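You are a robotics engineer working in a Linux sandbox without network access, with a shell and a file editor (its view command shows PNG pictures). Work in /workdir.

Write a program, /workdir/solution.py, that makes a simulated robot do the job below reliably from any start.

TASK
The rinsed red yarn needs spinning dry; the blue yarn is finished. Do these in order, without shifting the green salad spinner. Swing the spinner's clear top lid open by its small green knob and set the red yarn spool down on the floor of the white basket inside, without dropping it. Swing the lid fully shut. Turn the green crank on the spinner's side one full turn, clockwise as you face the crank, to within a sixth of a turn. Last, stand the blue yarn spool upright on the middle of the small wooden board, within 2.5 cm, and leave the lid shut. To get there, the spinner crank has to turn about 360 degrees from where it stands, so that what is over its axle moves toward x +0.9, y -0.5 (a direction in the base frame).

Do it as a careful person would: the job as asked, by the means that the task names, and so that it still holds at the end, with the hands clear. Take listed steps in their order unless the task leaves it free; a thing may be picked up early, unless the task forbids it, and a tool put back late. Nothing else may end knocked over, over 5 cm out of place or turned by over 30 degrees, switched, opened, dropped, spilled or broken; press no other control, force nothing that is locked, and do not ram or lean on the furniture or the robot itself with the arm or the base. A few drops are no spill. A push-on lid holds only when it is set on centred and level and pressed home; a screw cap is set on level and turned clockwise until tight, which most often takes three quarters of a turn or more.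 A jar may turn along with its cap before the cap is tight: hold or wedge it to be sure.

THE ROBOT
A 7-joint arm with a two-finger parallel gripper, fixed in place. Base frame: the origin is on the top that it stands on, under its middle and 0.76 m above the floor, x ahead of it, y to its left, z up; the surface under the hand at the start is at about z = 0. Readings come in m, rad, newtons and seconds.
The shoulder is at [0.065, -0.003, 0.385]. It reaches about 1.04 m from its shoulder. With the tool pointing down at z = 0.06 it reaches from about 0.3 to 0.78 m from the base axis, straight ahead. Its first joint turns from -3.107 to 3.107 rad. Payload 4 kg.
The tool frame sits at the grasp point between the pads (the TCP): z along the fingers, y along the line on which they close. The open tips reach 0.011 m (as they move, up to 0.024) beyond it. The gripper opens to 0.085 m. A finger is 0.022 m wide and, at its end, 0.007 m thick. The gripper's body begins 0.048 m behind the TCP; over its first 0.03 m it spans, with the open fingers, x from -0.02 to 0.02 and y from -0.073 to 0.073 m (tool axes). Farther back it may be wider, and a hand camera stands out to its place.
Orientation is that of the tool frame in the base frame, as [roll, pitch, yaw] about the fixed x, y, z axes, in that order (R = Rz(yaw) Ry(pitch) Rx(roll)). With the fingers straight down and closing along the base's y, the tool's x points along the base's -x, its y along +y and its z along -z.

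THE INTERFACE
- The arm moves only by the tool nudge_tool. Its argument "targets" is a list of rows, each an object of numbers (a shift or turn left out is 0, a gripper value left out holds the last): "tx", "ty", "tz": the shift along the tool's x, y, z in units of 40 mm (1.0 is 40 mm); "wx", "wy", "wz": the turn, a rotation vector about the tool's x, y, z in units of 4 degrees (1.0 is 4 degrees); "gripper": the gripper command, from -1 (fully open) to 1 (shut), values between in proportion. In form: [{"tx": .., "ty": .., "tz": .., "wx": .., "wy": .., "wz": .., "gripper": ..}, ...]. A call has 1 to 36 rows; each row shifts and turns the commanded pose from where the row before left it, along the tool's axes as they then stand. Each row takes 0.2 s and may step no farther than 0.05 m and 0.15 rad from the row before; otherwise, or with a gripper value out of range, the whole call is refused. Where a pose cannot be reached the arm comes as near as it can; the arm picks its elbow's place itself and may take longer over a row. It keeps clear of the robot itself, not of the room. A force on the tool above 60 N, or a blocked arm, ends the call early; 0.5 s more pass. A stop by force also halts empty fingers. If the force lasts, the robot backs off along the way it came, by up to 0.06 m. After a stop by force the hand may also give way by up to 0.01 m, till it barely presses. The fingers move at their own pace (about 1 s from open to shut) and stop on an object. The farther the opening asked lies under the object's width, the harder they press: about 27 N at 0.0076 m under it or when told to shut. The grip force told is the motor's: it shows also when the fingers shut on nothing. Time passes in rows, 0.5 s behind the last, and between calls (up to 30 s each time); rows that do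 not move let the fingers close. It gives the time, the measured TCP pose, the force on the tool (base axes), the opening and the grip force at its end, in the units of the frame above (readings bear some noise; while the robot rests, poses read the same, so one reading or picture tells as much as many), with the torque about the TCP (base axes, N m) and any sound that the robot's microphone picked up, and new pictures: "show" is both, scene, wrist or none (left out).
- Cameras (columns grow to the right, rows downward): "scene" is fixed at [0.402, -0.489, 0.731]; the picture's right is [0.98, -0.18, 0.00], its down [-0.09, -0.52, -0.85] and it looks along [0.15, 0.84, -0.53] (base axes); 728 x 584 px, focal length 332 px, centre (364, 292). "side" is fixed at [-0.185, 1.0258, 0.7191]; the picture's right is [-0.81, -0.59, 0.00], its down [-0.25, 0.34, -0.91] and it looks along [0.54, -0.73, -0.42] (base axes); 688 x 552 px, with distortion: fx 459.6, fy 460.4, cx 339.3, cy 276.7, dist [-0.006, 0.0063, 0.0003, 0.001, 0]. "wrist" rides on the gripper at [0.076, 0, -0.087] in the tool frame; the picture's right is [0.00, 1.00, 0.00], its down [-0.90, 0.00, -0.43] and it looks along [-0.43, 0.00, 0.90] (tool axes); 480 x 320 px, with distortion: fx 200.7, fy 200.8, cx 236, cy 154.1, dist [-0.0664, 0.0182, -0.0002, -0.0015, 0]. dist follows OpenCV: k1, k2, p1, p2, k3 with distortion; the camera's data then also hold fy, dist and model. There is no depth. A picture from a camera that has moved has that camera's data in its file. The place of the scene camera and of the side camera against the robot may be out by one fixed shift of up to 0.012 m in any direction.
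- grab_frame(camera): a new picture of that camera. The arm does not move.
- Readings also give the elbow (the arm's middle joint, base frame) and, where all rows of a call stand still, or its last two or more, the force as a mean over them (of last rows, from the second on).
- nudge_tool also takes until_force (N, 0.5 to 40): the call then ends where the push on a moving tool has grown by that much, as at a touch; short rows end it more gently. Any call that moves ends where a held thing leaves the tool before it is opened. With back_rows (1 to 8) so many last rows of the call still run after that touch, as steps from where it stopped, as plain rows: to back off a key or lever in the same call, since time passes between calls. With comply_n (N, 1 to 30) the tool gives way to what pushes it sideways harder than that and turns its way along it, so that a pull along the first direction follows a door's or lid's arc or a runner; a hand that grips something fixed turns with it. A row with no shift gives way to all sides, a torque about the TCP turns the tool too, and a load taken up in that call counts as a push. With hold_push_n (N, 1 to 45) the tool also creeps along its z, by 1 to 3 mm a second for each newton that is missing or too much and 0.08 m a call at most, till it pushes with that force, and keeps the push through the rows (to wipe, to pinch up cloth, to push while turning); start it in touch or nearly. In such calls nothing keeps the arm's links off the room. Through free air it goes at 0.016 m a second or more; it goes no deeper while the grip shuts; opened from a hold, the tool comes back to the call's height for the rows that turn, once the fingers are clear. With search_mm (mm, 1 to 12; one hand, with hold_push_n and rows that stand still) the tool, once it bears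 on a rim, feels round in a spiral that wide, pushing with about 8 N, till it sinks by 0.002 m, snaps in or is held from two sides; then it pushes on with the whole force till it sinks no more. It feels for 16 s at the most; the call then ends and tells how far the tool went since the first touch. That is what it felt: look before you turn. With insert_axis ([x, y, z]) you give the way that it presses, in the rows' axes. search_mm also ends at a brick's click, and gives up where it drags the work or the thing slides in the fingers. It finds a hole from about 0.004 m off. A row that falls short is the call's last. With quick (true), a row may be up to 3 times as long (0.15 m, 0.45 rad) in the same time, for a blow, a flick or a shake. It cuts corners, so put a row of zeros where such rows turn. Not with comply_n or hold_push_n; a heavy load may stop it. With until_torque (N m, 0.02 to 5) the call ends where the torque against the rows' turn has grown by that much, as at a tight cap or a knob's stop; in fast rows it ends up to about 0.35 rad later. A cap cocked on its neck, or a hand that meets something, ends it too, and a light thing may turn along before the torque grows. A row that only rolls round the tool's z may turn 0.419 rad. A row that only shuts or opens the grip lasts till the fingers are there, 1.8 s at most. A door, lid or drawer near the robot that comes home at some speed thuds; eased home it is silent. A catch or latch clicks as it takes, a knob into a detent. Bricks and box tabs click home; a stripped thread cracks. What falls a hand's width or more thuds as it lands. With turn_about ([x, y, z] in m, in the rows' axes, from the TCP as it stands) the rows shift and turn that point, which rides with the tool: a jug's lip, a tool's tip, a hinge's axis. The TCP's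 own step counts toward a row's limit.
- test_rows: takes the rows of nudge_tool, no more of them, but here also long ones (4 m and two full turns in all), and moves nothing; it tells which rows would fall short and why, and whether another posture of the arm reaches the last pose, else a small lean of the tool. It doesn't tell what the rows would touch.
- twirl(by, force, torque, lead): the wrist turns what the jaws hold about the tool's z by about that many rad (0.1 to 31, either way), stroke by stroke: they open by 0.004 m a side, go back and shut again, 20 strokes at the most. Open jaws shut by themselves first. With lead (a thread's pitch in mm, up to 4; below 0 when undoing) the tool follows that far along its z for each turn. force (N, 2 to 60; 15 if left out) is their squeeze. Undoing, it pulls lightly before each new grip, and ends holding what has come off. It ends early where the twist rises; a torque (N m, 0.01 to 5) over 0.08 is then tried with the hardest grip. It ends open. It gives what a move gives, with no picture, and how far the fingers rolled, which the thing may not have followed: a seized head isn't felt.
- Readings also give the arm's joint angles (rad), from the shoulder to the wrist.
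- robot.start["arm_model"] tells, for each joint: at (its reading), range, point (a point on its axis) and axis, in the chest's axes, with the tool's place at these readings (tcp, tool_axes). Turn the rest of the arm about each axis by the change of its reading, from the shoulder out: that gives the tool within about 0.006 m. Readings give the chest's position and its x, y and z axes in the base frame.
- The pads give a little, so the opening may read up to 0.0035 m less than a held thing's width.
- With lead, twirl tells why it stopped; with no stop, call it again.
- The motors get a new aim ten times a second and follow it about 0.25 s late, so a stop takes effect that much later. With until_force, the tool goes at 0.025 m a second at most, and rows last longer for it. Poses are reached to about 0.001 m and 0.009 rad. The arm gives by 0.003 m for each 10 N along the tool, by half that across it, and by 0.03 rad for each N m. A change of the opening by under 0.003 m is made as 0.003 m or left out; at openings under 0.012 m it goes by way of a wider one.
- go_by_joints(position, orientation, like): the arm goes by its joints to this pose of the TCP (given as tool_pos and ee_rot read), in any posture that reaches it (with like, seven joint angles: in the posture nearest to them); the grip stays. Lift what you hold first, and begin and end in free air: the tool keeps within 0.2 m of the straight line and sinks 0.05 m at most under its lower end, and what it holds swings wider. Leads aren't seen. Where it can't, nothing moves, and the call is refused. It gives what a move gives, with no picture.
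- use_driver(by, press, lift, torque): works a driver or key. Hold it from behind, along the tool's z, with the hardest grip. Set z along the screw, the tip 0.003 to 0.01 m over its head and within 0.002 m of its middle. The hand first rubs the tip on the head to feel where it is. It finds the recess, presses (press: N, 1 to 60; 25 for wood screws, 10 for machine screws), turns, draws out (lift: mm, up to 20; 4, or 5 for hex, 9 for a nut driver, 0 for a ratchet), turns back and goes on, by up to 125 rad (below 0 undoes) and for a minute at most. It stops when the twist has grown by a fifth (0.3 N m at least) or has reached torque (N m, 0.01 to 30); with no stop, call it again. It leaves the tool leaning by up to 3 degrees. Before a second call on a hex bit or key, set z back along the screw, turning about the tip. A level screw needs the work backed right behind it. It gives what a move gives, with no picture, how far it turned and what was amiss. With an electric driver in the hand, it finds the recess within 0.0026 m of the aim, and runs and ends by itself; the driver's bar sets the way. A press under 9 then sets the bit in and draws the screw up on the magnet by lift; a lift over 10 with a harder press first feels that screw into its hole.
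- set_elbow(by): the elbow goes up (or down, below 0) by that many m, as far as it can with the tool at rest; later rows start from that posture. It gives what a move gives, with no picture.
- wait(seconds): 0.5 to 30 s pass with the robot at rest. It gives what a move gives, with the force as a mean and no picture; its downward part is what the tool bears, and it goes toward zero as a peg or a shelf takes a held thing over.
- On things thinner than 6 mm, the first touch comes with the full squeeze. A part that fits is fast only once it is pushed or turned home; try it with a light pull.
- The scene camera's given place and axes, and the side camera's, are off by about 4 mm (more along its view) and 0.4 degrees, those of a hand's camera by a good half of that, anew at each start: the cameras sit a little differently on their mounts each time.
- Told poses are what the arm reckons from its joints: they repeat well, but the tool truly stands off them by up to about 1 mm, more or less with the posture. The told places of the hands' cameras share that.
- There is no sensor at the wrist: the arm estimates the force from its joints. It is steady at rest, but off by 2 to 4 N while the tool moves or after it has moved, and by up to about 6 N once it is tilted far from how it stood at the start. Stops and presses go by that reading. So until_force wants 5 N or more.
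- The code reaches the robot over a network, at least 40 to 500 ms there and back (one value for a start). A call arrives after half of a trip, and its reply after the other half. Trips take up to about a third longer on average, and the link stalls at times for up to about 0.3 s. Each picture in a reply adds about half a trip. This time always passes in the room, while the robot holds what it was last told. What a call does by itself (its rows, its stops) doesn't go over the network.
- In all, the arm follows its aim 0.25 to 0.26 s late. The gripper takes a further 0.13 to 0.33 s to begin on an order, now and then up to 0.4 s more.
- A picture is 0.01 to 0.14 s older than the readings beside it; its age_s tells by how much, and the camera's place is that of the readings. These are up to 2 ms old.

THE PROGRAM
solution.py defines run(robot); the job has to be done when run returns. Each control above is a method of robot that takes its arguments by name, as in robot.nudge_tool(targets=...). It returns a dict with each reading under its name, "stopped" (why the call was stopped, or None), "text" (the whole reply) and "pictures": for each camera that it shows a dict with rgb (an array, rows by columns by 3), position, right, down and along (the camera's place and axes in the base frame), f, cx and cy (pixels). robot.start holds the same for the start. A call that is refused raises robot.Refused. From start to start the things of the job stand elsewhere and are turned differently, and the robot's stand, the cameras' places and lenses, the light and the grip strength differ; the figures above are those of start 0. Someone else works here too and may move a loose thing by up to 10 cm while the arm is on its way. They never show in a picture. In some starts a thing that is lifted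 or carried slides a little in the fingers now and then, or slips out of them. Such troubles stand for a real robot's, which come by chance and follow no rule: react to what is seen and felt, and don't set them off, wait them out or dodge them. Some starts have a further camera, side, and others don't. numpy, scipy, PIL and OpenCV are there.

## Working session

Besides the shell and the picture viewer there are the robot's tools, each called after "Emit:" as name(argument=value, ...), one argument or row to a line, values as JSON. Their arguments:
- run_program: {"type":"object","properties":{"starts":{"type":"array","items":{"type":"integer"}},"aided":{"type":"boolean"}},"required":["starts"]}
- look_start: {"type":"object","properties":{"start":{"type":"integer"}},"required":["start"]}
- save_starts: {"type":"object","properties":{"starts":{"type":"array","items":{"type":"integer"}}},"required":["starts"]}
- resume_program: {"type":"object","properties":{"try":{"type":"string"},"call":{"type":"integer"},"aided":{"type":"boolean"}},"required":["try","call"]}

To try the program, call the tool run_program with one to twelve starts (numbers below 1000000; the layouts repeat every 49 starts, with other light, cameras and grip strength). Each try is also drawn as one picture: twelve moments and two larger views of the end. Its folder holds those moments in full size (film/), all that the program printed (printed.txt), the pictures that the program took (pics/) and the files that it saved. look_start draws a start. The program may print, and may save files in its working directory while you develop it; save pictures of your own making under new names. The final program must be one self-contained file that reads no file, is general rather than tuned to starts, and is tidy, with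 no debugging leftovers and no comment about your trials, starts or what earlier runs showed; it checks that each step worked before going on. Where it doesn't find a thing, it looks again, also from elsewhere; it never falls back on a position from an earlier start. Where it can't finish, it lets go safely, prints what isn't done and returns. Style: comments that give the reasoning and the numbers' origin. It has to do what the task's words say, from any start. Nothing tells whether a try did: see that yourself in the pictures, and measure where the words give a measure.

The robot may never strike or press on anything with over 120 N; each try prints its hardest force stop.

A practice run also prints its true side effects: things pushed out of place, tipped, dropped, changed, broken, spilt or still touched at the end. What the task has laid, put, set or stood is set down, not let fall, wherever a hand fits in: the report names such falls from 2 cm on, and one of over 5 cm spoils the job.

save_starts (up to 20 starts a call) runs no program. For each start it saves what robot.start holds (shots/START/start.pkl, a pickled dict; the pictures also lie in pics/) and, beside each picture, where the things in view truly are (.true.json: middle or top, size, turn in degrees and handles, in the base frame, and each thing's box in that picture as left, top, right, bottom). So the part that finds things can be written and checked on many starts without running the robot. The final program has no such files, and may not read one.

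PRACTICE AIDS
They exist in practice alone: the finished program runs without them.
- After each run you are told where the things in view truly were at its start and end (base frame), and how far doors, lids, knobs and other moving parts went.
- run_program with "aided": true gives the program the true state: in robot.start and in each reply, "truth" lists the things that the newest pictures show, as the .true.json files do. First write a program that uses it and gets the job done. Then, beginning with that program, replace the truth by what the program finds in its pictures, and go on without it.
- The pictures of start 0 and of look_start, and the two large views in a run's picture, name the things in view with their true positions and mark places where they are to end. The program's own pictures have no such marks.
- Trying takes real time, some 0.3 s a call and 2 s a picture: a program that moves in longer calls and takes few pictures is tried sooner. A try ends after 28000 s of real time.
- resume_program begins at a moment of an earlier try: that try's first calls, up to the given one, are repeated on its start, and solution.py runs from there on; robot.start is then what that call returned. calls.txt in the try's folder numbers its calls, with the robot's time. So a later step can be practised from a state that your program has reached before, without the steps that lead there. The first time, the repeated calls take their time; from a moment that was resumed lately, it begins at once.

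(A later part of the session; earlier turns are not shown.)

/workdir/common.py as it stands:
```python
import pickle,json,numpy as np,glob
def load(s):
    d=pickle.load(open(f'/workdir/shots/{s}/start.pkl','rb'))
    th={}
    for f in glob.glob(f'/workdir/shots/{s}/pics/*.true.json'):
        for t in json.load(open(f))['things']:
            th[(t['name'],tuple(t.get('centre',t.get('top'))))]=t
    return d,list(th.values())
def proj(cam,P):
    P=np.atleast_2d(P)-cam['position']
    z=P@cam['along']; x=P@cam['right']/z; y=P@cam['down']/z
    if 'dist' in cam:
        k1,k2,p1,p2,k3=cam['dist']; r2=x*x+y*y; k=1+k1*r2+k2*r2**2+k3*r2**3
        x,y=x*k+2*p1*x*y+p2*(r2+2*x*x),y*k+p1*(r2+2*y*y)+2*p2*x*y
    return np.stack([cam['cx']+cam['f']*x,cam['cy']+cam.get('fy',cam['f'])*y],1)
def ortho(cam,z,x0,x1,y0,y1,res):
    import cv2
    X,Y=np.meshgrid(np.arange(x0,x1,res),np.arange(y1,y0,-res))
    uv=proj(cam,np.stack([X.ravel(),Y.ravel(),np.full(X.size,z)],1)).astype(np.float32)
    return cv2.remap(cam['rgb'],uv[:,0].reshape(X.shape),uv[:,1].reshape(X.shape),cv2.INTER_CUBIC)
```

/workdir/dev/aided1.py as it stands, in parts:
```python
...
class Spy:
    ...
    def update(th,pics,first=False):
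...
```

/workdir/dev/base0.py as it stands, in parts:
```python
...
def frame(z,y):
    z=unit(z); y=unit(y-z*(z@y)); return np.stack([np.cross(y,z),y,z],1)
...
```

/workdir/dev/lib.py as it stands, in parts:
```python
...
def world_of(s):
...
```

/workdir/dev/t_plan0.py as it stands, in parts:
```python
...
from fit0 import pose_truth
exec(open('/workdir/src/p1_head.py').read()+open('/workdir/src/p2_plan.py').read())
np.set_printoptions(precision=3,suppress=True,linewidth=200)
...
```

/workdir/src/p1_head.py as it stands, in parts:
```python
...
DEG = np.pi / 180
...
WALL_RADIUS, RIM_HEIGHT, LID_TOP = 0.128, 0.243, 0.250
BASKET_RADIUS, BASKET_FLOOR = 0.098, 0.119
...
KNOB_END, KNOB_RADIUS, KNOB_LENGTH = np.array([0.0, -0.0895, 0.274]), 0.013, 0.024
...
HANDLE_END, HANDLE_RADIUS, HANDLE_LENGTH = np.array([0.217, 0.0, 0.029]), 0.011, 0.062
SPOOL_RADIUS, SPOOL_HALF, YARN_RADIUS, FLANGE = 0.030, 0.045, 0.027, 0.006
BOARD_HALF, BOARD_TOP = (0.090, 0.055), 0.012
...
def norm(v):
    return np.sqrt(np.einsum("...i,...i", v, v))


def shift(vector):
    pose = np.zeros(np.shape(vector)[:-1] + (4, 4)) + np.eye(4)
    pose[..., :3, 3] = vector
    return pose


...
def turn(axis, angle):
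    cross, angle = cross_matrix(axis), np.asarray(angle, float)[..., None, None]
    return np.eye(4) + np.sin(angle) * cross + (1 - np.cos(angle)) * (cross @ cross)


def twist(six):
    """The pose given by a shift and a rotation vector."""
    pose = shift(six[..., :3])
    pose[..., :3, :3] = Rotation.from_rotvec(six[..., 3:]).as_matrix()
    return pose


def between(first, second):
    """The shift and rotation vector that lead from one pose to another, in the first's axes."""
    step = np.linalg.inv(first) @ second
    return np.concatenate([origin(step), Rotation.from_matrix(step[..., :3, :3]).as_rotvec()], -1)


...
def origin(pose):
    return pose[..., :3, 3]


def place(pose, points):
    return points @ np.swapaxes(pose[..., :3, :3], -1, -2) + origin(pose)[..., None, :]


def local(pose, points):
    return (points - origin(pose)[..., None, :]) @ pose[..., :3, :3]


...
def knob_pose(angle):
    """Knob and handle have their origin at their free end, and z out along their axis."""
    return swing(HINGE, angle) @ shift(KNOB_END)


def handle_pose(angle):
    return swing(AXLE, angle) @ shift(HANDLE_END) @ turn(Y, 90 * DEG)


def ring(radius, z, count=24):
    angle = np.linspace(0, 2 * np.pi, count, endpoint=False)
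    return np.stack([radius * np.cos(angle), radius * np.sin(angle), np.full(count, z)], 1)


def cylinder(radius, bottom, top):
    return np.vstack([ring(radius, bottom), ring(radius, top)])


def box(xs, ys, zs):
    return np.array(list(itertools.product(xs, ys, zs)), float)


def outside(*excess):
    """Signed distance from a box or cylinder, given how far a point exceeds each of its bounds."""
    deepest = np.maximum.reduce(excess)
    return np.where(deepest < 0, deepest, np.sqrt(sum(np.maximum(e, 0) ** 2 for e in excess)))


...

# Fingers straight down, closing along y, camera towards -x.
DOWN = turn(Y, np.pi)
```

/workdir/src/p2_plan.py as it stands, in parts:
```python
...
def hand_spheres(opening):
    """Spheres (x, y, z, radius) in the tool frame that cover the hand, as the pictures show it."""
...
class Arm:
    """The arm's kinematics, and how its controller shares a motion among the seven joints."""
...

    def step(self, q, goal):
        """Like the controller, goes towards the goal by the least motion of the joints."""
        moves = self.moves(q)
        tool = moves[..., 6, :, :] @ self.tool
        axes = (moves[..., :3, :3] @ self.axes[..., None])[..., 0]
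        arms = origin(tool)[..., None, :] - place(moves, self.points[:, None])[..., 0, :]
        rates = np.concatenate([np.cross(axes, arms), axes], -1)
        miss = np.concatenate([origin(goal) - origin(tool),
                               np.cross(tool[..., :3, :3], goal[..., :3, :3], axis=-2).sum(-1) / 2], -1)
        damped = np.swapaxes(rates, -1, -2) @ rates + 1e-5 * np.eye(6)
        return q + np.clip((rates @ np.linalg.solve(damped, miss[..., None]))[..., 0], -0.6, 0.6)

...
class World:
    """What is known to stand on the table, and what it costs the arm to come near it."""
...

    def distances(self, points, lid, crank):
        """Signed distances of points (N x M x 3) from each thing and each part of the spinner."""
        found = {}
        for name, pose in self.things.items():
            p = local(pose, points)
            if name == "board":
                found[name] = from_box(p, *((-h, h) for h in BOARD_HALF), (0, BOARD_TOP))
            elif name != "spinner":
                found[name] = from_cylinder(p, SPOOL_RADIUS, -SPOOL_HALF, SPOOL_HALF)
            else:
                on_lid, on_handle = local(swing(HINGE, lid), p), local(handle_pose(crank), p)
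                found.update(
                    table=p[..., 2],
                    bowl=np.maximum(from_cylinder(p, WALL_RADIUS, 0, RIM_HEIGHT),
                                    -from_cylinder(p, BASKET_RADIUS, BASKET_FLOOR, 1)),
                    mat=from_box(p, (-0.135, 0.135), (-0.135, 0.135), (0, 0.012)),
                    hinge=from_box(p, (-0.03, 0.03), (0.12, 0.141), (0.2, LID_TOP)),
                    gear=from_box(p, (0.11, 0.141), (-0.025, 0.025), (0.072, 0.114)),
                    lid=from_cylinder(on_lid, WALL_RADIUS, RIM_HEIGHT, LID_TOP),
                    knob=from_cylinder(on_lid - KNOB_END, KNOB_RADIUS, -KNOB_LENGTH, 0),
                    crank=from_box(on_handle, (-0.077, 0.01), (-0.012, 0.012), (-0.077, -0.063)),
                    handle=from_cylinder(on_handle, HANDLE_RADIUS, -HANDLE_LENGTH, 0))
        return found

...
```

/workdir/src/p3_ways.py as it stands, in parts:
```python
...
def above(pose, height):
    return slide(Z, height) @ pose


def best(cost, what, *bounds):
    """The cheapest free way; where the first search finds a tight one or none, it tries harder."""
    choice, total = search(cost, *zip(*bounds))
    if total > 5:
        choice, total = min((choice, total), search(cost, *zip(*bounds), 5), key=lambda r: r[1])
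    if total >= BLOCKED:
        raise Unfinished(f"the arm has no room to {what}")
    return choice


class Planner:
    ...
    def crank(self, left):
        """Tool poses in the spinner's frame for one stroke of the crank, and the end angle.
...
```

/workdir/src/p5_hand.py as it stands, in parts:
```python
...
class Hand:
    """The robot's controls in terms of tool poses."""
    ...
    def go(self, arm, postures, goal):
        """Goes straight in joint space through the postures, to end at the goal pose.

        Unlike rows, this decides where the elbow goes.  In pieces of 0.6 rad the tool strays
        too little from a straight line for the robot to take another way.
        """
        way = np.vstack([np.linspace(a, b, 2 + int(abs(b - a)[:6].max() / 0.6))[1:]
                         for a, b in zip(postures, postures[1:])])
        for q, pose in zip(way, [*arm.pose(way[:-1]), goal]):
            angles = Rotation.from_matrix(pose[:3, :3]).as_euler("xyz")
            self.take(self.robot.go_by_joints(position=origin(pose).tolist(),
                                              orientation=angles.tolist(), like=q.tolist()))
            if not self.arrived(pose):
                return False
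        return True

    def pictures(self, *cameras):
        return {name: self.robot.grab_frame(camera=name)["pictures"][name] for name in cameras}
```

```bash
cd /workdir && git init -q 2>/dev/null; mv src/p5_hand.py src/p4_hand.py; cat > src/p5_eyes.py <<'EOF'


# --------------------------------------------------------------------------------------- seeing

# Each colour's hue, and how far off it a pixel no longer counts, in degrees.  The table and the
# basket are nearly grey: their chroma stays under FAINT (of 255), that of the things is above.
HUES = {"green": (102, 45), "wood": (34, 24), "red": (358, 20), "blue": (218, 24)}
FAINT = 18.0


def shape(name, pose, lid, crank):
    """The convex parts of a thing, each with its colour and its corners in the base frame."""
    if name == "board":
        corner = 0.012
        middles = box(*((corner - half, half - corner) for half in BOARD_HALF), (0, BOARD_TOP))
        parts = {"board": ("wood", pose, (middles[:, None] + ring(corner, 0, 8)).reshape(-1, 3))}
    elif name == "spinner":
        parts = {
            "bowl": ("green", pose, np.vstack([ring(0.109, 0.0145), ring(0.1264, 0.106)])),
            "wall": ("white", pose, cylinder(WALL_RADIUS, 0.106, RIM_HEIGHT)),
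            "hinge": ("green", pose, box((-0.03, 0.03), (0.127, 0.141), (0.201, 0.249))),
            "gear": ("green", pose, box((0.12, 0.14), (-0.024, 0.024), (0.072, 0.112))),
            "knob": ("green", pose @ knob_pose(lid), cylinder(KNOB_RADIUS, -KNOB_LENGTH, 0)),
            "handle": ("green", pose @ handle_pose(crank),
                       cylinder(HANDLE_RADIUS, -HANDLE_LENGTH, 0))}
    else:
        flange = cylinder(SPOOL_RADIUS, SPOOL_HALF - FLANGE, SPOOL_HALF)
        yarn = cylinder(YARN_RADIUS, FLANGE - SPOOL_HALF, SPOOL_HALF - FLANGE)
        parts = {"top": ("wood", pose, flange), "foot": ("wood", pose, -flange),
                 "yarn": (name.split()[0], pose, yarn)}
    return {part: (colour, place(at, corners)) for part, (colour, at, corners) in parts.items()}


class View:
    """A picture with its camera, and the spheres of the arm as it stood."""

    BALL = box(*[(-1, 0.001, 1)] * 3) / norm(box(*[(-1, 0.001, 1)] * 3))[:, None]
    COMPASS = ring(1, 0, 8)[:, :2].T

    def __init__(self, camera, picture, spheres):
        self.camera, self.picture, self.pose = camera, picture, camera_pose(picture)
        self.arm = spheres[:, None, :3] + spheres[:, None, 3:] * self.BALL
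        rgb = cv2.GaussianBlur(picture["rgb"].astype(np.float32), (0, 0), 0.6)
        hue, chroma = cv2.cvtColor(rgb, cv2.COLOR_RGB2HSV)[..., 0], np.ptp(rgb, axis=2)
        self.strength = {
            colour: chroma * np.clip(2 - 2 * abs((hue - own + 180) % 360 - 180) / width, 0, 1)
            for colour, (own, width) in HUES.items()}

    def project(self, points):
        picture, p = self.picture, local(self.pose, points)
        x, y = np.moveaxis(p[..., :2] / np.maximum(p[..., 2:], 0.005), -1, 0).clip(-5, 5)
        k1, k2, p1, p2, k3 = picture.get("dist", np.zeros(5))
        r2 = np.minimum(x * x + y * y, 4)           # the lens model holds only near the picture
        scale = 1 + r2 * (k1 + r2 * (k2 + r2 * k3)) + 2 * (p1 * y + p2 * x)
        return np.stack([picture["cx"] + picture["f"] * (x * scale + p2 * r2),
                         picture["cy"] + picture.get("fy", picture["f"]) * (y * scale + p1 * r2)], -1)

    def shows(self, colour, pixels):
        """From 0 to 1, how surely these pixels have the colour."""
        return np.clip(sample(self.strength[colour], pixels, 0) / FAINT - 1, 0, 1)

    def contrast(self, colour, corners):
        """The share of a part's outline that has the colour inside and not outside."""
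        pixels = self.project(corners)
        rim = np.take_along_axis(pixels, (pixels @ self.COMPASS).argmax(-2)[..., None], -2)
        middle = rim.mean(-2, keepdims=True)
        rim = np.concatenate([rim, (rim + np.roll(rim, 1, -2)) / 2], -2) - middle
        return (self.shows(colour, middle + 0.7 * rim)
                * (1 - self.shows(colour, middle + 1.3 * rim))).mean(-1)

    def paint(self, parts):
        """Which of the parts each pixel should show: its number, -1 for none, -2 for the arm."""
        canvas = np.full(self.picture["rgb"].shape[:2], -1, np.float32)
        bodies = [(n, corners) for n, (_, corners) in enumerate(parts)] + [(-2, b) for b in self.arm]
        for number, corners in sorted(bodies, key=lambda b: -norm(b[1] - origin(self.pose)).max()):
            if local(self.pose, corners)[:, 2].min() > 0.005:
                hull = cv2.convexHull(self.project(corners).round().astype(np.int32))
                cv2.fillConvexPoly(canvas, hull, number)
        return canvas

    def edges(self, parts, count, reach):
        """For each of the first parts, the edges within reach (pixels) of its free outline.

        Gives the outline's points as weights of the corners, their normals, where along each the
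        edge lies, and how many points of the outline should have been seen.
        """
        canvas, found = self.paint(parts), []
        for number, (colour, corners) in enumerate(parts[:count]):
            pixels = self.project(corners)
            hull = cv2.convexHull(pixels.astype(np.float32), returnPoints=False)[:, 0]
            sides = pixels[np.roll(hull, -1)] - pixels[hull]
            ends = np.cumsum(norm(sides) + 1e-6)
            along = np.linspace(0, ends[-1], int(np.clip(ends[-1] / 3, 12, 80)), endpoint=False)
            k = np.searchsorted(ends, along)
            left = ((ends[k] - along) / (norm(sides[k]) + 1e-6))[:, None]
            own = np.eye(len(corners))
            weights = left * own[hull[k]] + (1 - left) * own[np.roll(hull, -1)[k]]
            normals = sides[k, ::-1] * [1, -1] / (norm(sides[k])[:, None] + 1e-6)

            def across(image, offsets, order):
                points = self.project(weights @ corners)[:, None] + offsets[:, None] * normals[:, None]
                return sample(image, points, order)

            inner, outer = across(canvas, np.array([-2, 3]), 0).T
            alike = [n for n, (other, _) in enumerate(parts) if other == colour]
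            free = (inner == number) & ~np.isin(outer, alike + [-2, NOWHERE]) & (colour in HUES)
            offsets = np.arange(-reach - 2, reach + 2.1, 0.5)
            f = across(self.strength.get(colour, canvas), offsets, 1)
            # The steepest fall of the colour, placed between the samples by a parabola.
            fall = f[:, 2:-6] + f[:, 3:-5] - f[:, 5:-3] - f[:, 6:-2]
            row, peak = np.arange(len(f)), fall[:, 1:-1].argmax(1) + 1
            before, top, after = (fall[row, peak + i] for i in (-1, 0, 1))
            shifted = (after - before) / np.maximum(4 * top - 2 * before - 2 * after, 1e-6)
            good = (free & (top >= np.maximum(before, after)) & (f.min(1) >= 0)
                    & (f[row, peak] > FAINT) & (f[row, peak + 8] < 0.5 * f[row, peak]))
            at = ((self.project(weights @ corners) * normals).sum(1)
                  + offsets[4] + 0.5 * (peak + shifted))
            found.append((weights[good], normals[good], at[good], free.sum()))
        return found


NOWHERE = -3


def sample(image, pixels, order):
    return map_coordinates(image, [pixels[..., 1], pixels[..., 0]], order=order, cval=NOWHERE)


def camera_pose(picture):
    pose = shift(picture["position"])
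    pose[:3, :3] = np.transpose([picture[axis] for axis in ("right", "down", "along")])
    return pose
EOF
cat > src/p6_find.py <<'EOF'


class Eyes:
    """Keeps the world's things where the pictures show them."""

    # How far a thing on the table may be off since it was last seen: shift, turn, lid and crank.
    ON_TABLE = np.array([0.01, 0.01, 0.0005, 0, 0, 0.05, 0.03, 0.05])
    # How far the cameras sit off their told poses, by the robot's description.
    WRIST_OFF, FIXED_OFF = np.repeat([0.0025, 0.25 * DEG], 3), np.repeat([0.01, 0.4 * DEG], 3)

    def __init__(self, world, hand):
        self.world, self.hand = world, hand
        pictures = hand.robot.start["pictures"]
        self.errors = {camera: np.zeros(6) for camera in pictures}
        self.mount = np.linalg.inv(hand.pose) @ camera_pose(pictures["wrist"])

    def views(self, pictures):
        spheres = self.world.arm.spheres(self.hand.q, self.hand.opening)
        return self.corrected([View(camera, p, spheres) for camera, p in pictures.items()])

    def corrected(self, views):
        for view in views:
            view.pose = camera_pose(view.picture) @ twist(self.errors[view.camera])
        return views

    def look(self):
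        return self.views(self.hand.pictures(*self.errors))

    def fit(self, name, views, pose, spread, calibrate=False):
        """Moves a thing, and to calibrate the cameras too, till its outlines lie on the edges.

        Gives its pose, the angles of lid and crank, and for each part how many points of the
        outline have met an edge, of how many that should be in sight.
        """
        world, cameras = self.world, list(self.errors) if calibrate else []
        others = [part for other, at in world.things.items() if other != name
                  for part in shape(other, at, world.lid, world.crank).values()]
        spread = np.concatenate([spread] + [self.WRIST_OFF if camera == "wrist" else self.FIXED_OFF
                                            for camera in cameras])

        def state(x):
            x = x * spread
            self.errors.update(zip(cameras, x[8:].reshape(-1, 6)))
            self.corrected(views if calibrate else [])
            moved = shift(origin(pose)) @ twist(x[:6]) @ shift(-origin(pose)) @ pose
            return moved, world.lid + x[6], world.crank + x[7]

        def misses(x):
            parts = shape(name, *state(x)).values()
            return [[(view.project(weights @ corners) * normals).sum(1) - at
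                     for (_, corners), (weights, normals, at, _) in zip(parts, found)]
                    for view, found in zip(views, edges)]

        x = np.zeros(len(spread))
        for reach in (8, 4, 2.5, 2.5):
            parts = shape(name, *state(x))
            edges = [view.edges([*parts.values(), *others], len(parts), reach) for view in views]
            # Edges are good to about half a pixel; the loss lets go of those of other things.
            x = least_squares(lambda x: np.concatenate([x] + [2 * m for v in misses(x) for m in v]),
                              x, loss="cauchy", max_nfev=12).x
        met = np.array([[(abs(miss) < 1.5).sum() for miss in view] for view in misses(x)])
        due = np.array([[part[3] for part in found] for found in edges])
        return *state(x), dict(zip(parts, zip(met.sum(0), due.sum(0))))

    def search(self, name, views):
        """The likeliest pose of a thing within the arm's reach, from the colours alone."""
        world = self.world

        def pose(x, y, z, yaw, tipped):
            lying = tipped > 0
            if name == "board":
                z = world.table + 0 * z
            elif name != "spinner":
                z = world.level(x, y) + np.where(lying, SPOOL_RADIUS, SPOOL_HALF)
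            return shift(np.stack([x, y, z], -1)) @ turn(Z, yaw) @ turn(Y, lying * 90 * DEG)

        def cost(*columns):
            return self.mismatch(name, views, pose(*columns)[:, 0], world.lid, world.crank)

        low = np.array([-1.1, -1.1, -0.4, -np.pi, -1])
        high = np.array([1.1, 1.1, 0.5, np.pi, 1 if "spool" in name else -1])
        if "spinner" in world.things:
            low[2] = high[2] = world.table
        # Of many random poses, those are tried whose middle shows the thing's colours.
        seeds = np.random.default_rng(0).uniform(low, high, (150000, 5))
        seeds = seeds[norm(seeds[:, :2]) < 1.1]
        poses = pose(*seeds.T)
        hits = sum(view.shows(colour, view.project(place(poses, corners.mean(0)[None])[:, 0]))
                   for colour, corners in shape(name, np.eye(4), world.lid, world.crank).values()
                   for view in views if colour in HUES)
        choice, _ = search(cost, low, high, seeds=seeds[np.argsort(-hits)[:2000]])
        near = np.array([1, 1, 1, 100, 100]) * (0.06 if name == "spinner" else 0.025)
        choice, _ = search(cost, np.maximum(low, choice - near), np.minimum(high, choice + near))
        return pose(*choice)

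    def mismatch(self, name, views, pose, lid, crank):
        """Least where each part of the thing stands out in some of the views."""
        return -sum(np.log(0.2 + sum(view.contrast(colour, corners) for view in views))
                    for colour, corners in shape(name, pose, lid, crank).values() if colour in HUES)
EOF
python - <<'EOF'
import re
f='/workdir/src/p2_plan.py'; s=open(f).read()
s=s.replace('''    def step(self, q, goal):''','''    def spheres(self, q, opening):
        """Spheres (x, y, z, radius) that cover the upper arm, the forearm and the hand."""
        moves, hand = self.moves(q), hand_spheres(opening)
        points = np.concatenate([place(moves[..., 2, :, :], self.upper),
                                 place(moves[..., 3, :, :], self.fore),
                                 place(moves[..., 6, :, :] @ self.tool, hand[:, :3])], -2)
        radii = np.r_[self.UPPER[:, 1], self.FORE[:, 1], hand[:, 3]]
        return np.concatenate([points, radii[:, None] + 0 * points[..., :1]], -1)

    def step(self, q, goal):''')
s=s.replace('''    def distances(self, points, lid, crank):''','''    def level(self, x, y):
        """The height of what a spool would rest on there."""
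        points = np.stack([x, y, self.table + 0.005 + 0 * x], -1)
        on_board = self.distances(points, self.lid, self.crank).get("board", 1) < 0
        in_basket = norm(points - origin(self.spinner)) < BASKET_RADIUS
        return self.table + np.where(in_basket, BASKET_FLOOR, BOARD_TOP * on_board)

    def distances(self, points, lid, crank):''')
open(f,'w').write(s)
EOF
cat > dev/t_find.py <<'EOF'
from lib import *
class R: pass
def mk(d,cams):
    r=R(); r.start=dict(d); r.start['pictures']={k:v for k,v in d['pictures'].items() if k in cams}
    h=Hand(r); w=World(Arm(d)); return w,Eyes(w,h),r
if __name__=='__main__':
  cams=sys.argv[1].split(',')
  for s in map(int,sys.argv[2:]):
    d,true=world_of(s); w,e,r=mk(d,cams); V=e.views(r.start['pictures']); out=[]; t0=time.time()
    for n in ('spinner','board','red spool','blue spool'):
        p0=e.search(n,V); sp=Eyes.ON_TABLE*(n=='spinner' or [1,1,1,0,0,1,0,0])
        if n=='spinner': sp=sp*[3,3,40,0,0,3,0,0]
        p,l,c,sup=e.fit(n,V,p0,sp,n=='spinner'); w.things[n]=p
        b0,b=between(true.things[n],p0),between(true.things[n],p)
        ya=lambda b:(b[5]/DEG+90)%180-90 if n=='board' else b[5]/DEG if n=='spinner' else norm(b[3:5])/DEG
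        out.append('%s%s %2.0f>%2.0fmm %3.0f>%2.0f° %s'%('!!!' if norm(b[:3])>.02 or abs(ya(b))>8 else '',n[:3],1000*norm(b0[:3]),1000*norm(b[:3]),ya(b0),ya(b),' '.join('%d/%d'%v for k,v in sup.items() if k!='wall')))
    print(s,'%.0fs'%(time.time()-t0),' | '.join(out),flush=True)
EOF
python dev/t_find.py scene,wrist 0 1 2 3 4 5 6
```

```text
Traceback (most recent call last):
  File "/workdir/dev/t_find.py", line 11, in <module>
    p0=e.search(n,V); sp=Eyes.ON_TABLE*(n=='spinner' or [1,1,1,0,0,1,0,0])
  File "/workdir/src/p6_find.py", line 94, in search
    return pose(*choice)
  File "/workdir/src/p6_find.py", line 75, in pose
    return shift(np.stack([x, y, z], -1)) @ turn(Z, yaw) @ turn(Y, lying * 90 * DEG)
                 ~~~~~~~~^^^^^^^^^^^^^^^
ValueError: all input arrays must have the same shape
```

```bash
cd /workdir && sed -i 's/        return pose(\*choice)$/        return pose(*choice[:, None])[0]/' src/p6_find.py && (python dev/t_find.py scene,wrist $(seq 0 17) > /tmp/a.txt 2>&1 & python dev/t_find.py scene,wrist $(seq 18 35) > /tmp/b.txt 2>&1; wait; cat /tmp/a.txt /tmp/b.txt)
```

```text
0 4s spi 13>10mm   0> 1° 42/42 29/29 14/33 28/28 44/44 | !!!boa 20>21mm   5> 1° 101/105 | red  9>15mm   0> 0° 38/38 3/3 24/25 | !!!blu 260>260mm   0> 0° 0/1 0/0 0/0
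1 4s spi 75> 6mm  -6>-0° 37/37 42/49 27/33 26/26 40/40 | boa  7> 5mm  -1> 0° 89/89 | red 10> 6mm   0> 0° 32/32 0/0 28/28 | blu 11> 5mm   0> 0° 46/48 11/12 34/38
2 3s !!!spi 284>308mm 149>158° 0/4 0/48 3/10 20/28 5/14 | !!!boa 350>363mm  87>89° 20/59 | !!!red 377>366mm  92>91° 0/0 5/16 4/24 | !!!blu 629>630mm 119>119° 6/16 0/0 0/19
3 4s spi 16> 3mm  -0> 0° 31/32 52/52 19/26 28/28 33/33 | boa 20> 4mm   2> 0° 115/116 | red  7> 4mm   0> 0° 38/38 1/1 22/24 | blu  5> 4mm   0> 0° 33/33 0/0 17/26
4 3s !!!spi 154>152mm 175>175° 1/44 1/43 4/28 9/26 3/30 | !!!boa 181>183mm -76>-90° 30/73 | !!!red 167>167mm  90>90° 0/0 3/27 2/23 | !!!blu 1089>1080mm  90>90° 1/3 1/26 0/46
5 3s !!!spi 217>199mm -90>-89° 0/33 12/52 0/0 13/27 0/3 | !!!boa 35>43mm  -1>-1° 65/89 | !!!red 44>41mm   0> 0° 17/31 0/0 8/20 | !!!blu 37>43mm   0> 0° 19/38 0/0 16/25
6 3s !!!spi 392>374mm  81>76° 0/50 16/37 0/0 4/12 0/0 | !!!boa 465>450mm   6> 1° 29/84 | !!!red 521>511mm 116>117° 5/18 0/0 4/29 | !!!blu 1216>1216mm 121>121° 0/0 1/6 0/9
7 3s !!!spi 129>100mm 148>146° 3/45 9/46 4/32 12/25 3/32 | !!!boa 598>594mm -16>-22° 25/74 | !!!red 477>483mm  91>91° 1/6 3/18 0/44 | !!!blu 765>765mm  91>91° 0/1 0/6 0/29
8 4s !!!spi 274>281mm  99>97° 0/46 13/65 0/7 17/36 0/0 | !!!boa 393>396mm  89>-87° 12/72 | !!!red 401>416mm   0> 0° 0/23 0/0 8/27 | !!!blu 646>642mm 109>109° 0/25 2/5 1/35
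9 4s spi 20> 7mm   1> 0° 58/58 26/57 32/36 33/33 35/35 | boa 11> 7mm  -7> 0° 102/102 | red 13> 6mm   0> 0° 20/24 0/0 24/24 | blu 10> 6mm   0> 0° 43/44 2/3 30/31
10 3s spi 11> 3mm  -1> 0° 47/47 12/23 10/15 25/25 14/14 | boa  7> 2mm  18> 1° 124/124 | red 10> 2mm   0> 0° 27/36 0/0 26/26 | blu  9> 3mm   0> 0° 50/50 2/6 21/25
11 3s !!!spi 219>217mm -95>-92° 17/30 4/37 6/23 6/24 7/29 | !!!boa 161>164mm  89>90° 9/67 | red 13>12mm   0> 0° 20/32 0/0 8/23 | !!!blu 385>380mm   0> 0° 21/32 0/0 0/22
12 3s !!!spi 293>276mm  93>98° 0/27 3/34 0/10 6/24 2/10 | !!!boa 721>727mm -72>-82° 10/56 | !!!red 502>496mm  92>92° 0/11 0/13 9/26 | !!!blu 1044>1060mm  95>95° 3/25 0/10 0/15
13 3s spi  7> 6mm   0>-0° 52/53 32/39 17/23 24/24 43/43 | boa 12>10mm  24>-0° 94/100 | red 19> 8mm   0> 0° 22/22 0/0 28/28 | blu 15> 7mm   0> 0° 41/41 8/9 33/33
14 3s !!!spi 340>348mm 142>143° 3/38 3/28 0/0 9/24 0/0 | !!!boa 450>457mm  87>89° 23/67 | !!!red 895>896mm  91>91° 0/3 1/8 0/27 | !!!blu 1144>1152mm  91>91° 2/10 1/2 0/9
15 2s !!!spi 267>247mm 142>144° 0/27 3/25 0/0 9/24 0/0 | !!!boa 329>321mm -23>-26° 13/116 | !!!red 507>498mm 121>121° 3/36 0/9 0/36 | !!!blu 862>872mm   0> 0° 6/27 0/0 0/16
16 3s spi  9> 9mm   0>-1° 45/45 49/51 19/31 25/25 30/31 | !!!boa 30>20mm   4>-0° 69/79 | red  5>11mm   0> 0° 19/23 0/0 15/15 | blu  7> 9mm   0> 0° 22/22 6/7 22/23
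17 3s !!!spi 152>160mm 108>116° 0/30 13/62 2/36 29/29 0/36 | boa 32>11mm   5> 1° 100/117 | !!!red 29>22mm   0> 0° 37/37 4/4 31/31 | blu 21>19mm   0> 0° 56/57 5/9 17/31
18 4s !!!spi 282>236mm -128>-130° 0/18 15/37 0/0 10/24 0/0 | !!!boa 570>565mm -72>-82° 8/111 | !!!red 336>344mm   0> 0° 4/19 0/0 4/17 | !!!blu 662>656mm   0> 0° 7/27 0/0 0/22
19 4s spi  2> 7mm   1>-0° 26/26 40/45 5/11 27/27 11/11 | boa 13>12mm -10>-0° 121/128 | red 13>10mm   0> 0° 40/40 0/0 19/24 | !!!blu 389>389mm   0> 0° 0/10 0/0 0/4
20 3s !!!spi 273>273mm -174>-170° 0/24 6/39 0/0 6/26 0/13 | !!!boa 411>406mm  75>-89° 26/60 | !!!red 435>455mm   0> 0° 6/23 0/0 4/18 | !!!blu 413>417mm  91>91° 0/4 0/9 2/34
21 4s !!!spi 289>298mm -130>-124° 0/29 7/31 0/10 4/24 5/24 | !!!boa 405>401mm -80>-88° 16/66 | !!!red 496>502mm  91>91° 0/1 4/17 8/26 | !!!blu 436>443mm  92>95° 6/15 0/0 0/27
22 3s spi  6> 3mm   0> 0° 26/27 48/50 14/17 19/19 20/20 | boa  7> 6mm  17> 0° 97/112 | red  6> 1mm   0> 0° 42/44 3/3 16/23 | blu 10> 4mm   0> 0° 35/35 0/0 17/28
23 3s !!!spi 386>376mm 115>113° 0/0 2/34 0/1 11/24 1/10 | !!!boa 1318>1308mm -69>-80° 14/43 | !!!red 1117>1110mm 113>113° 4/25 0/0 0/20 | !!!blu 873>867mm 112>112° 2/12 0/0 0/0
24 3s spi 18>12mm   2>-0° 42/42 48/48 23/32 26/26 37/37 | boa 16>19mm  10>-0° 83/83 | red  9>17mm   0> 0° 25/31 0/0 27/27 | blu 15>15mm   0> 0° 37/37 0/4 27/29
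25 3s !!!spi 174>186mm -109>-108° 0/46 6/44 0/0 6/24 2/5 | !!!boa 34>42mm   8> 0° 30/96 | !!!red 48>64mm   0> 0° 13/15 1/1 17/17 | !!!blu 28>29mm   0> 0° 18/38 0/2 9/30
26 4s spi 13> 8mm  -3>-0° 41/41 44/44 22/29 20/20 33/33 | boa  9>10mm -10> 1° 97/105 | red 15>10mm   0> 0° 11/31 0/0 26/27 | blu  8> 8mm   0> 0° 45/45 4/5 24/28
27 4s !!!spi 238>246mm -122>-122° 2/24 7/50 3/16 10/25 8/22 | !!!boa 545>583mm  70>58° 8/99 | !!!red 279>286mm   0> 0° 5/30 0/0 8/21 | !!!blu 403>373mm 113>113° 6/23 0/2 0/31
28 3s !!!spi 402>364mm -40>-29° 0/18 6/28 0/0 14/24 0/0 | !!!boa 404>404mm -87>-89° 19/88 | !!!red 409>408mm  92>92° 8/14 0/13 9/33 | !!!blu 481>492mm   0> 0° 3/24 0/0 8/15
29 3s spi  9> 1mm   1> 0° 40/46 25/49 7/10 27/27 30/30 | boa 16> 7mm   1>-1° 92/105 | red  9> 8mm   0> 0° 27/27 0/0 25/25 | !!!blu 425>433mm  90>90° 2/5 0/17 3/47
30 3s spi 31> 7mm  -2>-0° 37/37 50/50 18/29 25/27 28/29 | boa 22>15mm   3>-0° 123/127 | red  7> 8mm   0> 0° 41/41 0/0 24/25 | blu  8>10mm   0> 0° 32/32 0/0 16/26
31 3s spi 14> 3mm   0> 0° 32/32 37/50 21/32 25/29 35/35 | boa 23> 9mm   2> 0° 73/88 | red 11> 8mm   0> 0° 30/31 2/2 30/35 | !!!blu 675>674mm  93>93° 1/13 1/14 0/36
32 3s !!!spi 1086>1063mm 134>121° 10/41 8/29 0/0 7/24 0/0 | !!!boa 234>235mm -25>-24° 18/87 | !!!red 256>255mm  92>91° 1/1 9/23 3/33 | !!!blu 382>389mm  97>97° 3/8 1/9 0/23
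33 4s !!!spi 238>230mm 124>124° 0/0 4/45 0/2 18/31 0/14 | !!!boa 270>259mm -83>-83° 17/81 | !!!red 355>351mm  90>90° 0/0 6/21 0/30 | !!!blu 409>411mm 100>101° 0/4 1/22 0/27
34 3s spi 44> 8mm   0> 0° 47/47 49/63 19/22 19/24 22/22 | !!!boa 252>261mm  15> 2° 28/89 | !!!red 372>382mm 122>122° 2/44 0/5 0/41 | blu  9>10mm   0> 0° 32/32 0/0 24/28
35 3s spi 14> 3mm   2> 0° 36/36 48/48 2/20 26/26 25/27 | boa 14> 8mm   3> 0° 67/67 | red 10> 4mm   0> 0° 29/29 0/0 25/25 | blu  8> 3mm   0> 0° 38/38 0/0 24/28
```

```bash
cd /workdir && python - <<'EOF'
f='/workdir/src/p1_head.py'; s=open(f).read()
a=s.index('def search('); b=s.index('# Fingers straight down')
s=s[:a]+'''def search(cost, low, high, count=1500, widest=np.inf):
    """The parameters within bounds with the least cost, and that cost.

    It tries count random samples, then ever closer ones round the best so far, starting within
    a tenth of each range or of widest.
    """
    random = np.random.default_rng(0)
    low, high = np.array(low, float), np.array(high, float)
    samples = random.uniform(low, high, (count, len(low)))
    kept, costs = np.empty((0, len(low))), np.empty(0)
    for spread, keep in ((0.1, 60), (0.06, 40), (0.04, 20), (0.02, 10), (0.01, 5), (0, 1)):
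        batches = np.array_split(samples, 1 + len(samples) // 1000)
        costs = np.concatenate([costs] + [cost(*batch.T[..., None]) for batch in batches])
        kept = np.vstack([kept, samples])
        order = costs.argsort()[:keep]
        kept, costs = kept[order], costs[order]
        samples = random.normal(random.choice(kept, min(count // 6, 1500)),
                                spread * np.minimum(high - low, widest)).clip(low, high)
    return kept[0], costs[0]


'''+s[b:]
open(f,'w').write(s)
f='/workdir/src/p3_ways.py'; s=open(f).read()
s=s.replace('search(cost, *zip(*bounds), 5)','search(cost, *zip(*bounds), 7500)')
open(f,'w').write(s)
f='/workdir/src/p5_eyes.py'; s=open(f).read()
s=s.replace('''            for colour, (own, width) in HUES.items()}
''','''            for colour, (own, width) in HUES.items()}
        # The basket is about twice as bright as the table, which is most of the picture's dark.
        self.strength["white"] = FAINT * (rgb.min(2) / 60).clip(0, 2)
''')
open(f,'w').write(s)
f='/workdir/src/p6_find.py'; s=open(f).read()
a=s.index('        def cost(*columns):')
s=s[:a]+'''        def cost(*columns, only=None):
            return self.mismatch(name, views, pose(*columns)[:, 0], world.lid, world.crank, only)

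        low = np.array([-1.1, -1.1, -0.4, -np.pi, -1])
        high = np.array([1.1, 1.1, 0.5, np.pi, 1 if "spool" in name else -1])
        if "spinner" in world.things:
            low[2] = high[2] = world.table
        widest = (0.3, 0.3, 0.3, 3, 0)
        choice, _ = search(lambda *c: cost(*c, only=("bowl", "wall") if name == "spinner" else None),
                           low, high, 40000, widest)
        if name == "spinner":
            near = np.array([0.05, 0.05, 0.05, 7, 0])
            choice, _ = search(cost, np.maximum(low, choice - near), np.minimum(high, choice + near), 12000)
        return pose(*choice[:, None])[0]

    def mismatch(self, name, views, pose, lid, crank, only=None):
        """Least where each part of the thing stands out in some of the views."""
        return -sum(np.log(0.2 + sum(view.contrast(colour, corners) for view in views))
                    for part, (colour, corners) in shape(name, pose, lid, crank).items() if only is None or part in only)
'''
open(f,'w').write(s)
EOF
cat > dev/par.sh <<'EOF'
#!/bin/bash
# par.sh script args... : runs over starts 0..35 on two cores
python "$@" $(seq 0 17) > /tmp/a.txt 2>&1 &
python "$@" $(seq 18 35) > /tmp/b.txt 2>&1
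wait; cat /tmp/a.txt /tmp/b.txt
EOF
chmod +x dev/par.sh; export OMP_NUM_THREADS=1 OPENBLAS_NUM_THREADS=1; dev/par.sh dev/t_find.py scene,wrist
```

```text
0 6s spi 11> 8mm   0> 1° 42/42 29/29 16/34 28/28 44/44 | boa 13>19mm   0> 1° 102/105 | red  7>13mm   0> 0° 38/38 2/2 24/26 | !!!blu 420>426mm 116>117° 9/19 1/1 0/44
1 6s spi 14> 5mm   0>-0° 37/37 42/49 27/33 26/26 40/40 | boa  8> 3mm   3> 0° 90/90 | red 12> 4mm   0> 0° 32/32 0/0 28/28 | blu 12> 4mm   0> 0° 48/49 8/10 34/38
2 5s spi  9> 6mm  -0>-0° 32/32 43/51 22/38 30/30 45/45 | boa  6> 7mm   2>-1° 42/70 | red  9>10mm   0> 0° 14/29 0/0 22/24 | blu  6> 7mm   0> 0° 27/34 0/0 22/27
3 6s spi 164> 4mm   7> 0° 33/34 52/52 18/25 28/28 33/33 | boa 20> 5mm  -4> 0° 114/115 | red  7> 5mm   0> 0° 38/38 0/0 23/23 | blu  6> 6mm   0> 0° 33/33 0/0 17/27
4 5s spi 19> 2mm  -1>-0° 57/57 56/56 26/36 20/20 36/38 | boa 13> 7mm  -9> 0° 66/77 | red  7> 5mm   0> 0° 19/20 1/1 21/21 | blu  5> 4mm   0> 0° 38/38 2/3 29/31
5 6s spi 35>11mm  -1> 0° 40/40 43/43 22/32 29/29 33/33 | boa 18>10mm -12> 0° 87/87 | red 16>12mm   0> 0° 26/26 0/0 24/25 | blu 11>11mm   0> 0° 36/36 0/2 21/24
6 5s spi 31>10mm  -2> 0° 56/60 9/21 6/15 12/12 13/13 | boa 21> 6mm   7> 0° 72/74 | red 14> 8mm   0> 0° 18/34 10/10 49/51 | blu 13> 8mm   0> 0° 77/80 14/17 34/40
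7 5s spi 77> 3mm   2>-1° 47/47 26/50 0/16 27/27 8/8 | boa 12> 6mm  -3>-1° 110/116 | red 11> 6mm   0> 0° 35/35 2/2 26/28 | blu 11> 5mm   0> 0° 42/46 3/5 19/25
8 5s !!!spi 135>145mm -122>-121° 6/47 11/38 9/44 0/13 9/48 | !!!boa 239>258mm  87>89° 15/66 | !!!red 208>217mm   0> 0° 2/14 0/1 14/33 | !!!blu 274>273mm  96>95° 1/5 5/33 0/39
9 6s spi 25> 7mm   1> 0° 58/58 26/57 32/36 33/33 35/35 | boa 15> 7mm   2> 0° 102/102 | red 12> 6mm   0> 0° 19/24 0/0 24/24 | blu  9> 6mm   0> 0° 43/44 6/8 30/32
10 5s spi 18> 3mm  -0> 0° 46/46 12/23 10/15 25/25 14/14 | boa  6> 3mm -11> 1° 124/124 | red 11> 2mm   0> 0° 27/36 0/0 26/26 | blu  8> 3mm   0> 0° 50/50 1/3 22/25
11 5s spi 12>12mm  -1> 0° 44/44 31/45 13/18 29/29 22/22 | boa 41>11mm  -0> 1° 62/62 | red  8>11mm   0> 0° 19/19 0/0 5/9 | blu 17>16mm   0> 0° 33/33 0/0 24/32
12 5s spi 12> 5mm   0>-0° 35/35 23/46 5/14 27/27 12/13 | boa 11> 6mm  13> 1° 62/63 | red  6> 4mm   0> 0° 33/33 0/0 28/29 | blu  8> 3mm   0> 0° 40/40 0/0 33/35
13 5s spi  9> 6mm   1>-0° 52/53 32/39 17/23 24/24 43/43 | boa 26>10mm  -3>-1° 95/100 | red 18> 8mm   0> 0° 22/22 0/0 28/28 | blu 14> 7mm   0> 0° 41/41 9/10 33/33
14 6s spi 28>11mm  -1> 0° 46/47 19/40 18/28 24/25 31/31 | boa  7> 7mm -12> 1° 83/91 | red 20>11mm   0> 0° 14/14 0/0 14/14 | blu 13> 7mm   0> 0° 40/42 1/3 13/26
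15 6s spi 11>11mm   2>-0° 41/41 42/42 4/25 12/12 31/31 | boa 25>11mm -15>-0° 107/116 | red  6>11mm   0> 0° 38/38 0/0 17/24 | blu 11>14mm   0> 0° 26/32 0/0 16/28
16 6s spi  9> 9mm   0>-1° 45/45 49/51 20/31 25/25 30/31 | !!!boa 30>31mm   3>-1° 59/81 | red  5>11mm   0> 0° 19/23 0/0 15/15 | blu  5> 9mm   0> 0° 21/21 6/7 22/24
17 6s !!!spi 40>51mm -161>-161° 5/34 6/44 7/26 13/28 0/38 | boa 30> 6mm  25> 1° 102/117 | red 30> 3mm   0> 0° 38/38 2/2 30/31 | blu 26> 3mm   0> 0° 45/54 6/9 14/29
18 6s spi  5>15mm   0>-0° 39/39 51/51 15/32 20/20 34/34 | !!!boa 39>28mm   4> 1° 56/57 | !!!red 23>21mm   0> 0° 6/6 0/0 6/6 | !!!blu 15>26mm   0> 0° 29/29 0/0 16/19
19 6s spi  3> 7mm  -1>-0° 26/26 39/44 5/11 27/27 11/11 | boa 13>13mm  -6> 0° 121/128 | red 14>10mm   0> 0° 39/39 0/0 18/23 | blu 11> 8mm   0> 0° 33/33 0/0 10/24
20 5s spi 22> 3mm  -1>-0° 25/25 54/56 11/22 28/28 35/35 | boa 12> 4mm -16> 0° 80/103 | red  4> 2mm   0> 0° 34/34 0/0 22/22 | !!!blu 576>577mm 119>119° 1/35 2/7 1/54
21 5s spi 12> 3mm  -2>-1° 52/56 37/48 0/0 13/13 9/9 | boa 26> 5mm   2> 3° 42/58 | red  7> 7mm   0> 0° 24/28 0/1 11/17 | blu  8> 6mm   0> 0° 42/45 0/11 11/38
22 5s spi  6> 3mm  -0> 0° 26/27 48/50 14/17 19/19 20/20 | boa 23> 6mm -15> 0° 97/111 | red  6> 1mm   0> 0° 42/43 1/2 17/22 | blu 10> 4mm   0> 0° 35/35 0/1 16/27
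23 6s spi  3> 2mm   1>-0° 17/18 32/55 16/23 33/33 32/33 | boa  7> 5mm   6>-0° 78/84 | red 11> 5mm   0> 0° 36/36 0/0 25/25 | blu  9> 2mm   0> 0° 34/34 0/0 18/24
24 5s spi  9>12mm  -0>-0° 42/42 48/48 23/32 26/26 37/37 | boa 17>19mm  10>-0° 83/83 | red  9>17mm   0> 0° 25/31 0/0 26/26 | blu 15>15mm   0> 0° 37/37 0/1 27/28
25 5s spi  8> 9mm   0>-0° 43/45 43/43 19/29 26/26 34/34 | boa  5>13mm  -5> 0° 98/101 | red 10>10mm   0> 0° 32/32 0/0 28/28 | blu  3> 8mm   0> 0° 39/39 4/6 30/31
26 6s spi 16> 9mm  -0>-0° 42/42 44/44 22/28 20/20 33/33 | boa 16>11mm -10> 1° 97/105 | red 16>11mm   0> 0° 10/31 0/0 25/26 | blu  5> 8mm   0> 0° 44/44 2/3 24/28
27 5s !!!spi 1237>1285mm -142>-142° 21/36 0/12 0/0 2/12 0/0 | !!!boa 676>672mm -34>-33° 33/140 | !!!red 583>586mm  90>90° 5/12 2/8 0/42 | !!!blu 499>501mm  90>90° 4/12 1/4 0/43
28 6s !!!spi 257>36mm  28> 4° 35/46 16/47 0/0 0/29 0/0 | boa 42>17mm   0> 0° 96/127 | red 37>16mm   0> 0° 40/41 0/0 16/22 | !!!blu 43>38mm   0> 0° 20/23 0/0 7/20
29 5s spi  4> 1mm   0> 0° 40/46 25/49 7/10 27/27 30/30 | boa 15> 7mm   1>-1° 92/105 | red  9> 8mm   0> 0° 28/28 0/0 25/27 | !!!blu 433>437mm 127>127° 0/3 1/13 3/47
30 5s spi 29> 7mm  -0>-0° 37/37 50/50 17/29 25/27 28/29 | boa 24>16mm   2>-0° 123/127 | red  5> 8mm   0> 0° 41/41 0/0 22/25 | blu  8>10mm   0> 0° 32/32 0/0 16/26
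31 5s spi 15> 3mm  -0> 0° 32/32 37/50 21/32 25/29 35/35 | boa 22> 9mm   1> 0° 74/88 | red 11> 8mm   0> 0° 30/31 2/2 30/35 | !!!blu 308>308mm   0> 0° 6/10 0/0 0/17
32 6s spi  6> 5mm  -1> 0° 22/23 42/58 11/23 35/35 28/28 | boa 12>15mm   9>-1° 74/91 | red  6> 7mm   0> 0° 36/38 2/2 31/32 | blu  6>10mm   0> 0° 29/32 0/1 15/25
33 6s spi 14> 9mm  -2>-0° 16/17 17/30 9/24 32/32 40/40 | boa 27>17mm   1>-0° 73/106 | red  9> 8mm   0> 0° 32/40 0/1 22/27 | blu  9>12mm   0> 0° 26/36 0/0 16/28
34 6s spi 39> 8mm   1> 0° 47/47 49/63 19/22 19/24 22/22 | !!!boa 249>261mm  10> 2° 28/89 | red 10> 7mm   0> 0° 24/24 3/3 19/19 | blu  9>10mm   0> 0° 32/32 0/0 24/28
35 6s spi  9> 3mm   0> 0° 36/36 48/48 2/20 26/26 25/27 | boa 16> 8mm   1> 0° 67/67 | red  9> 3mm   0> 0° 29/29 0/0 24/24 | blu  7> 3mm   0> 0° 38/38 0/0 24/28
```

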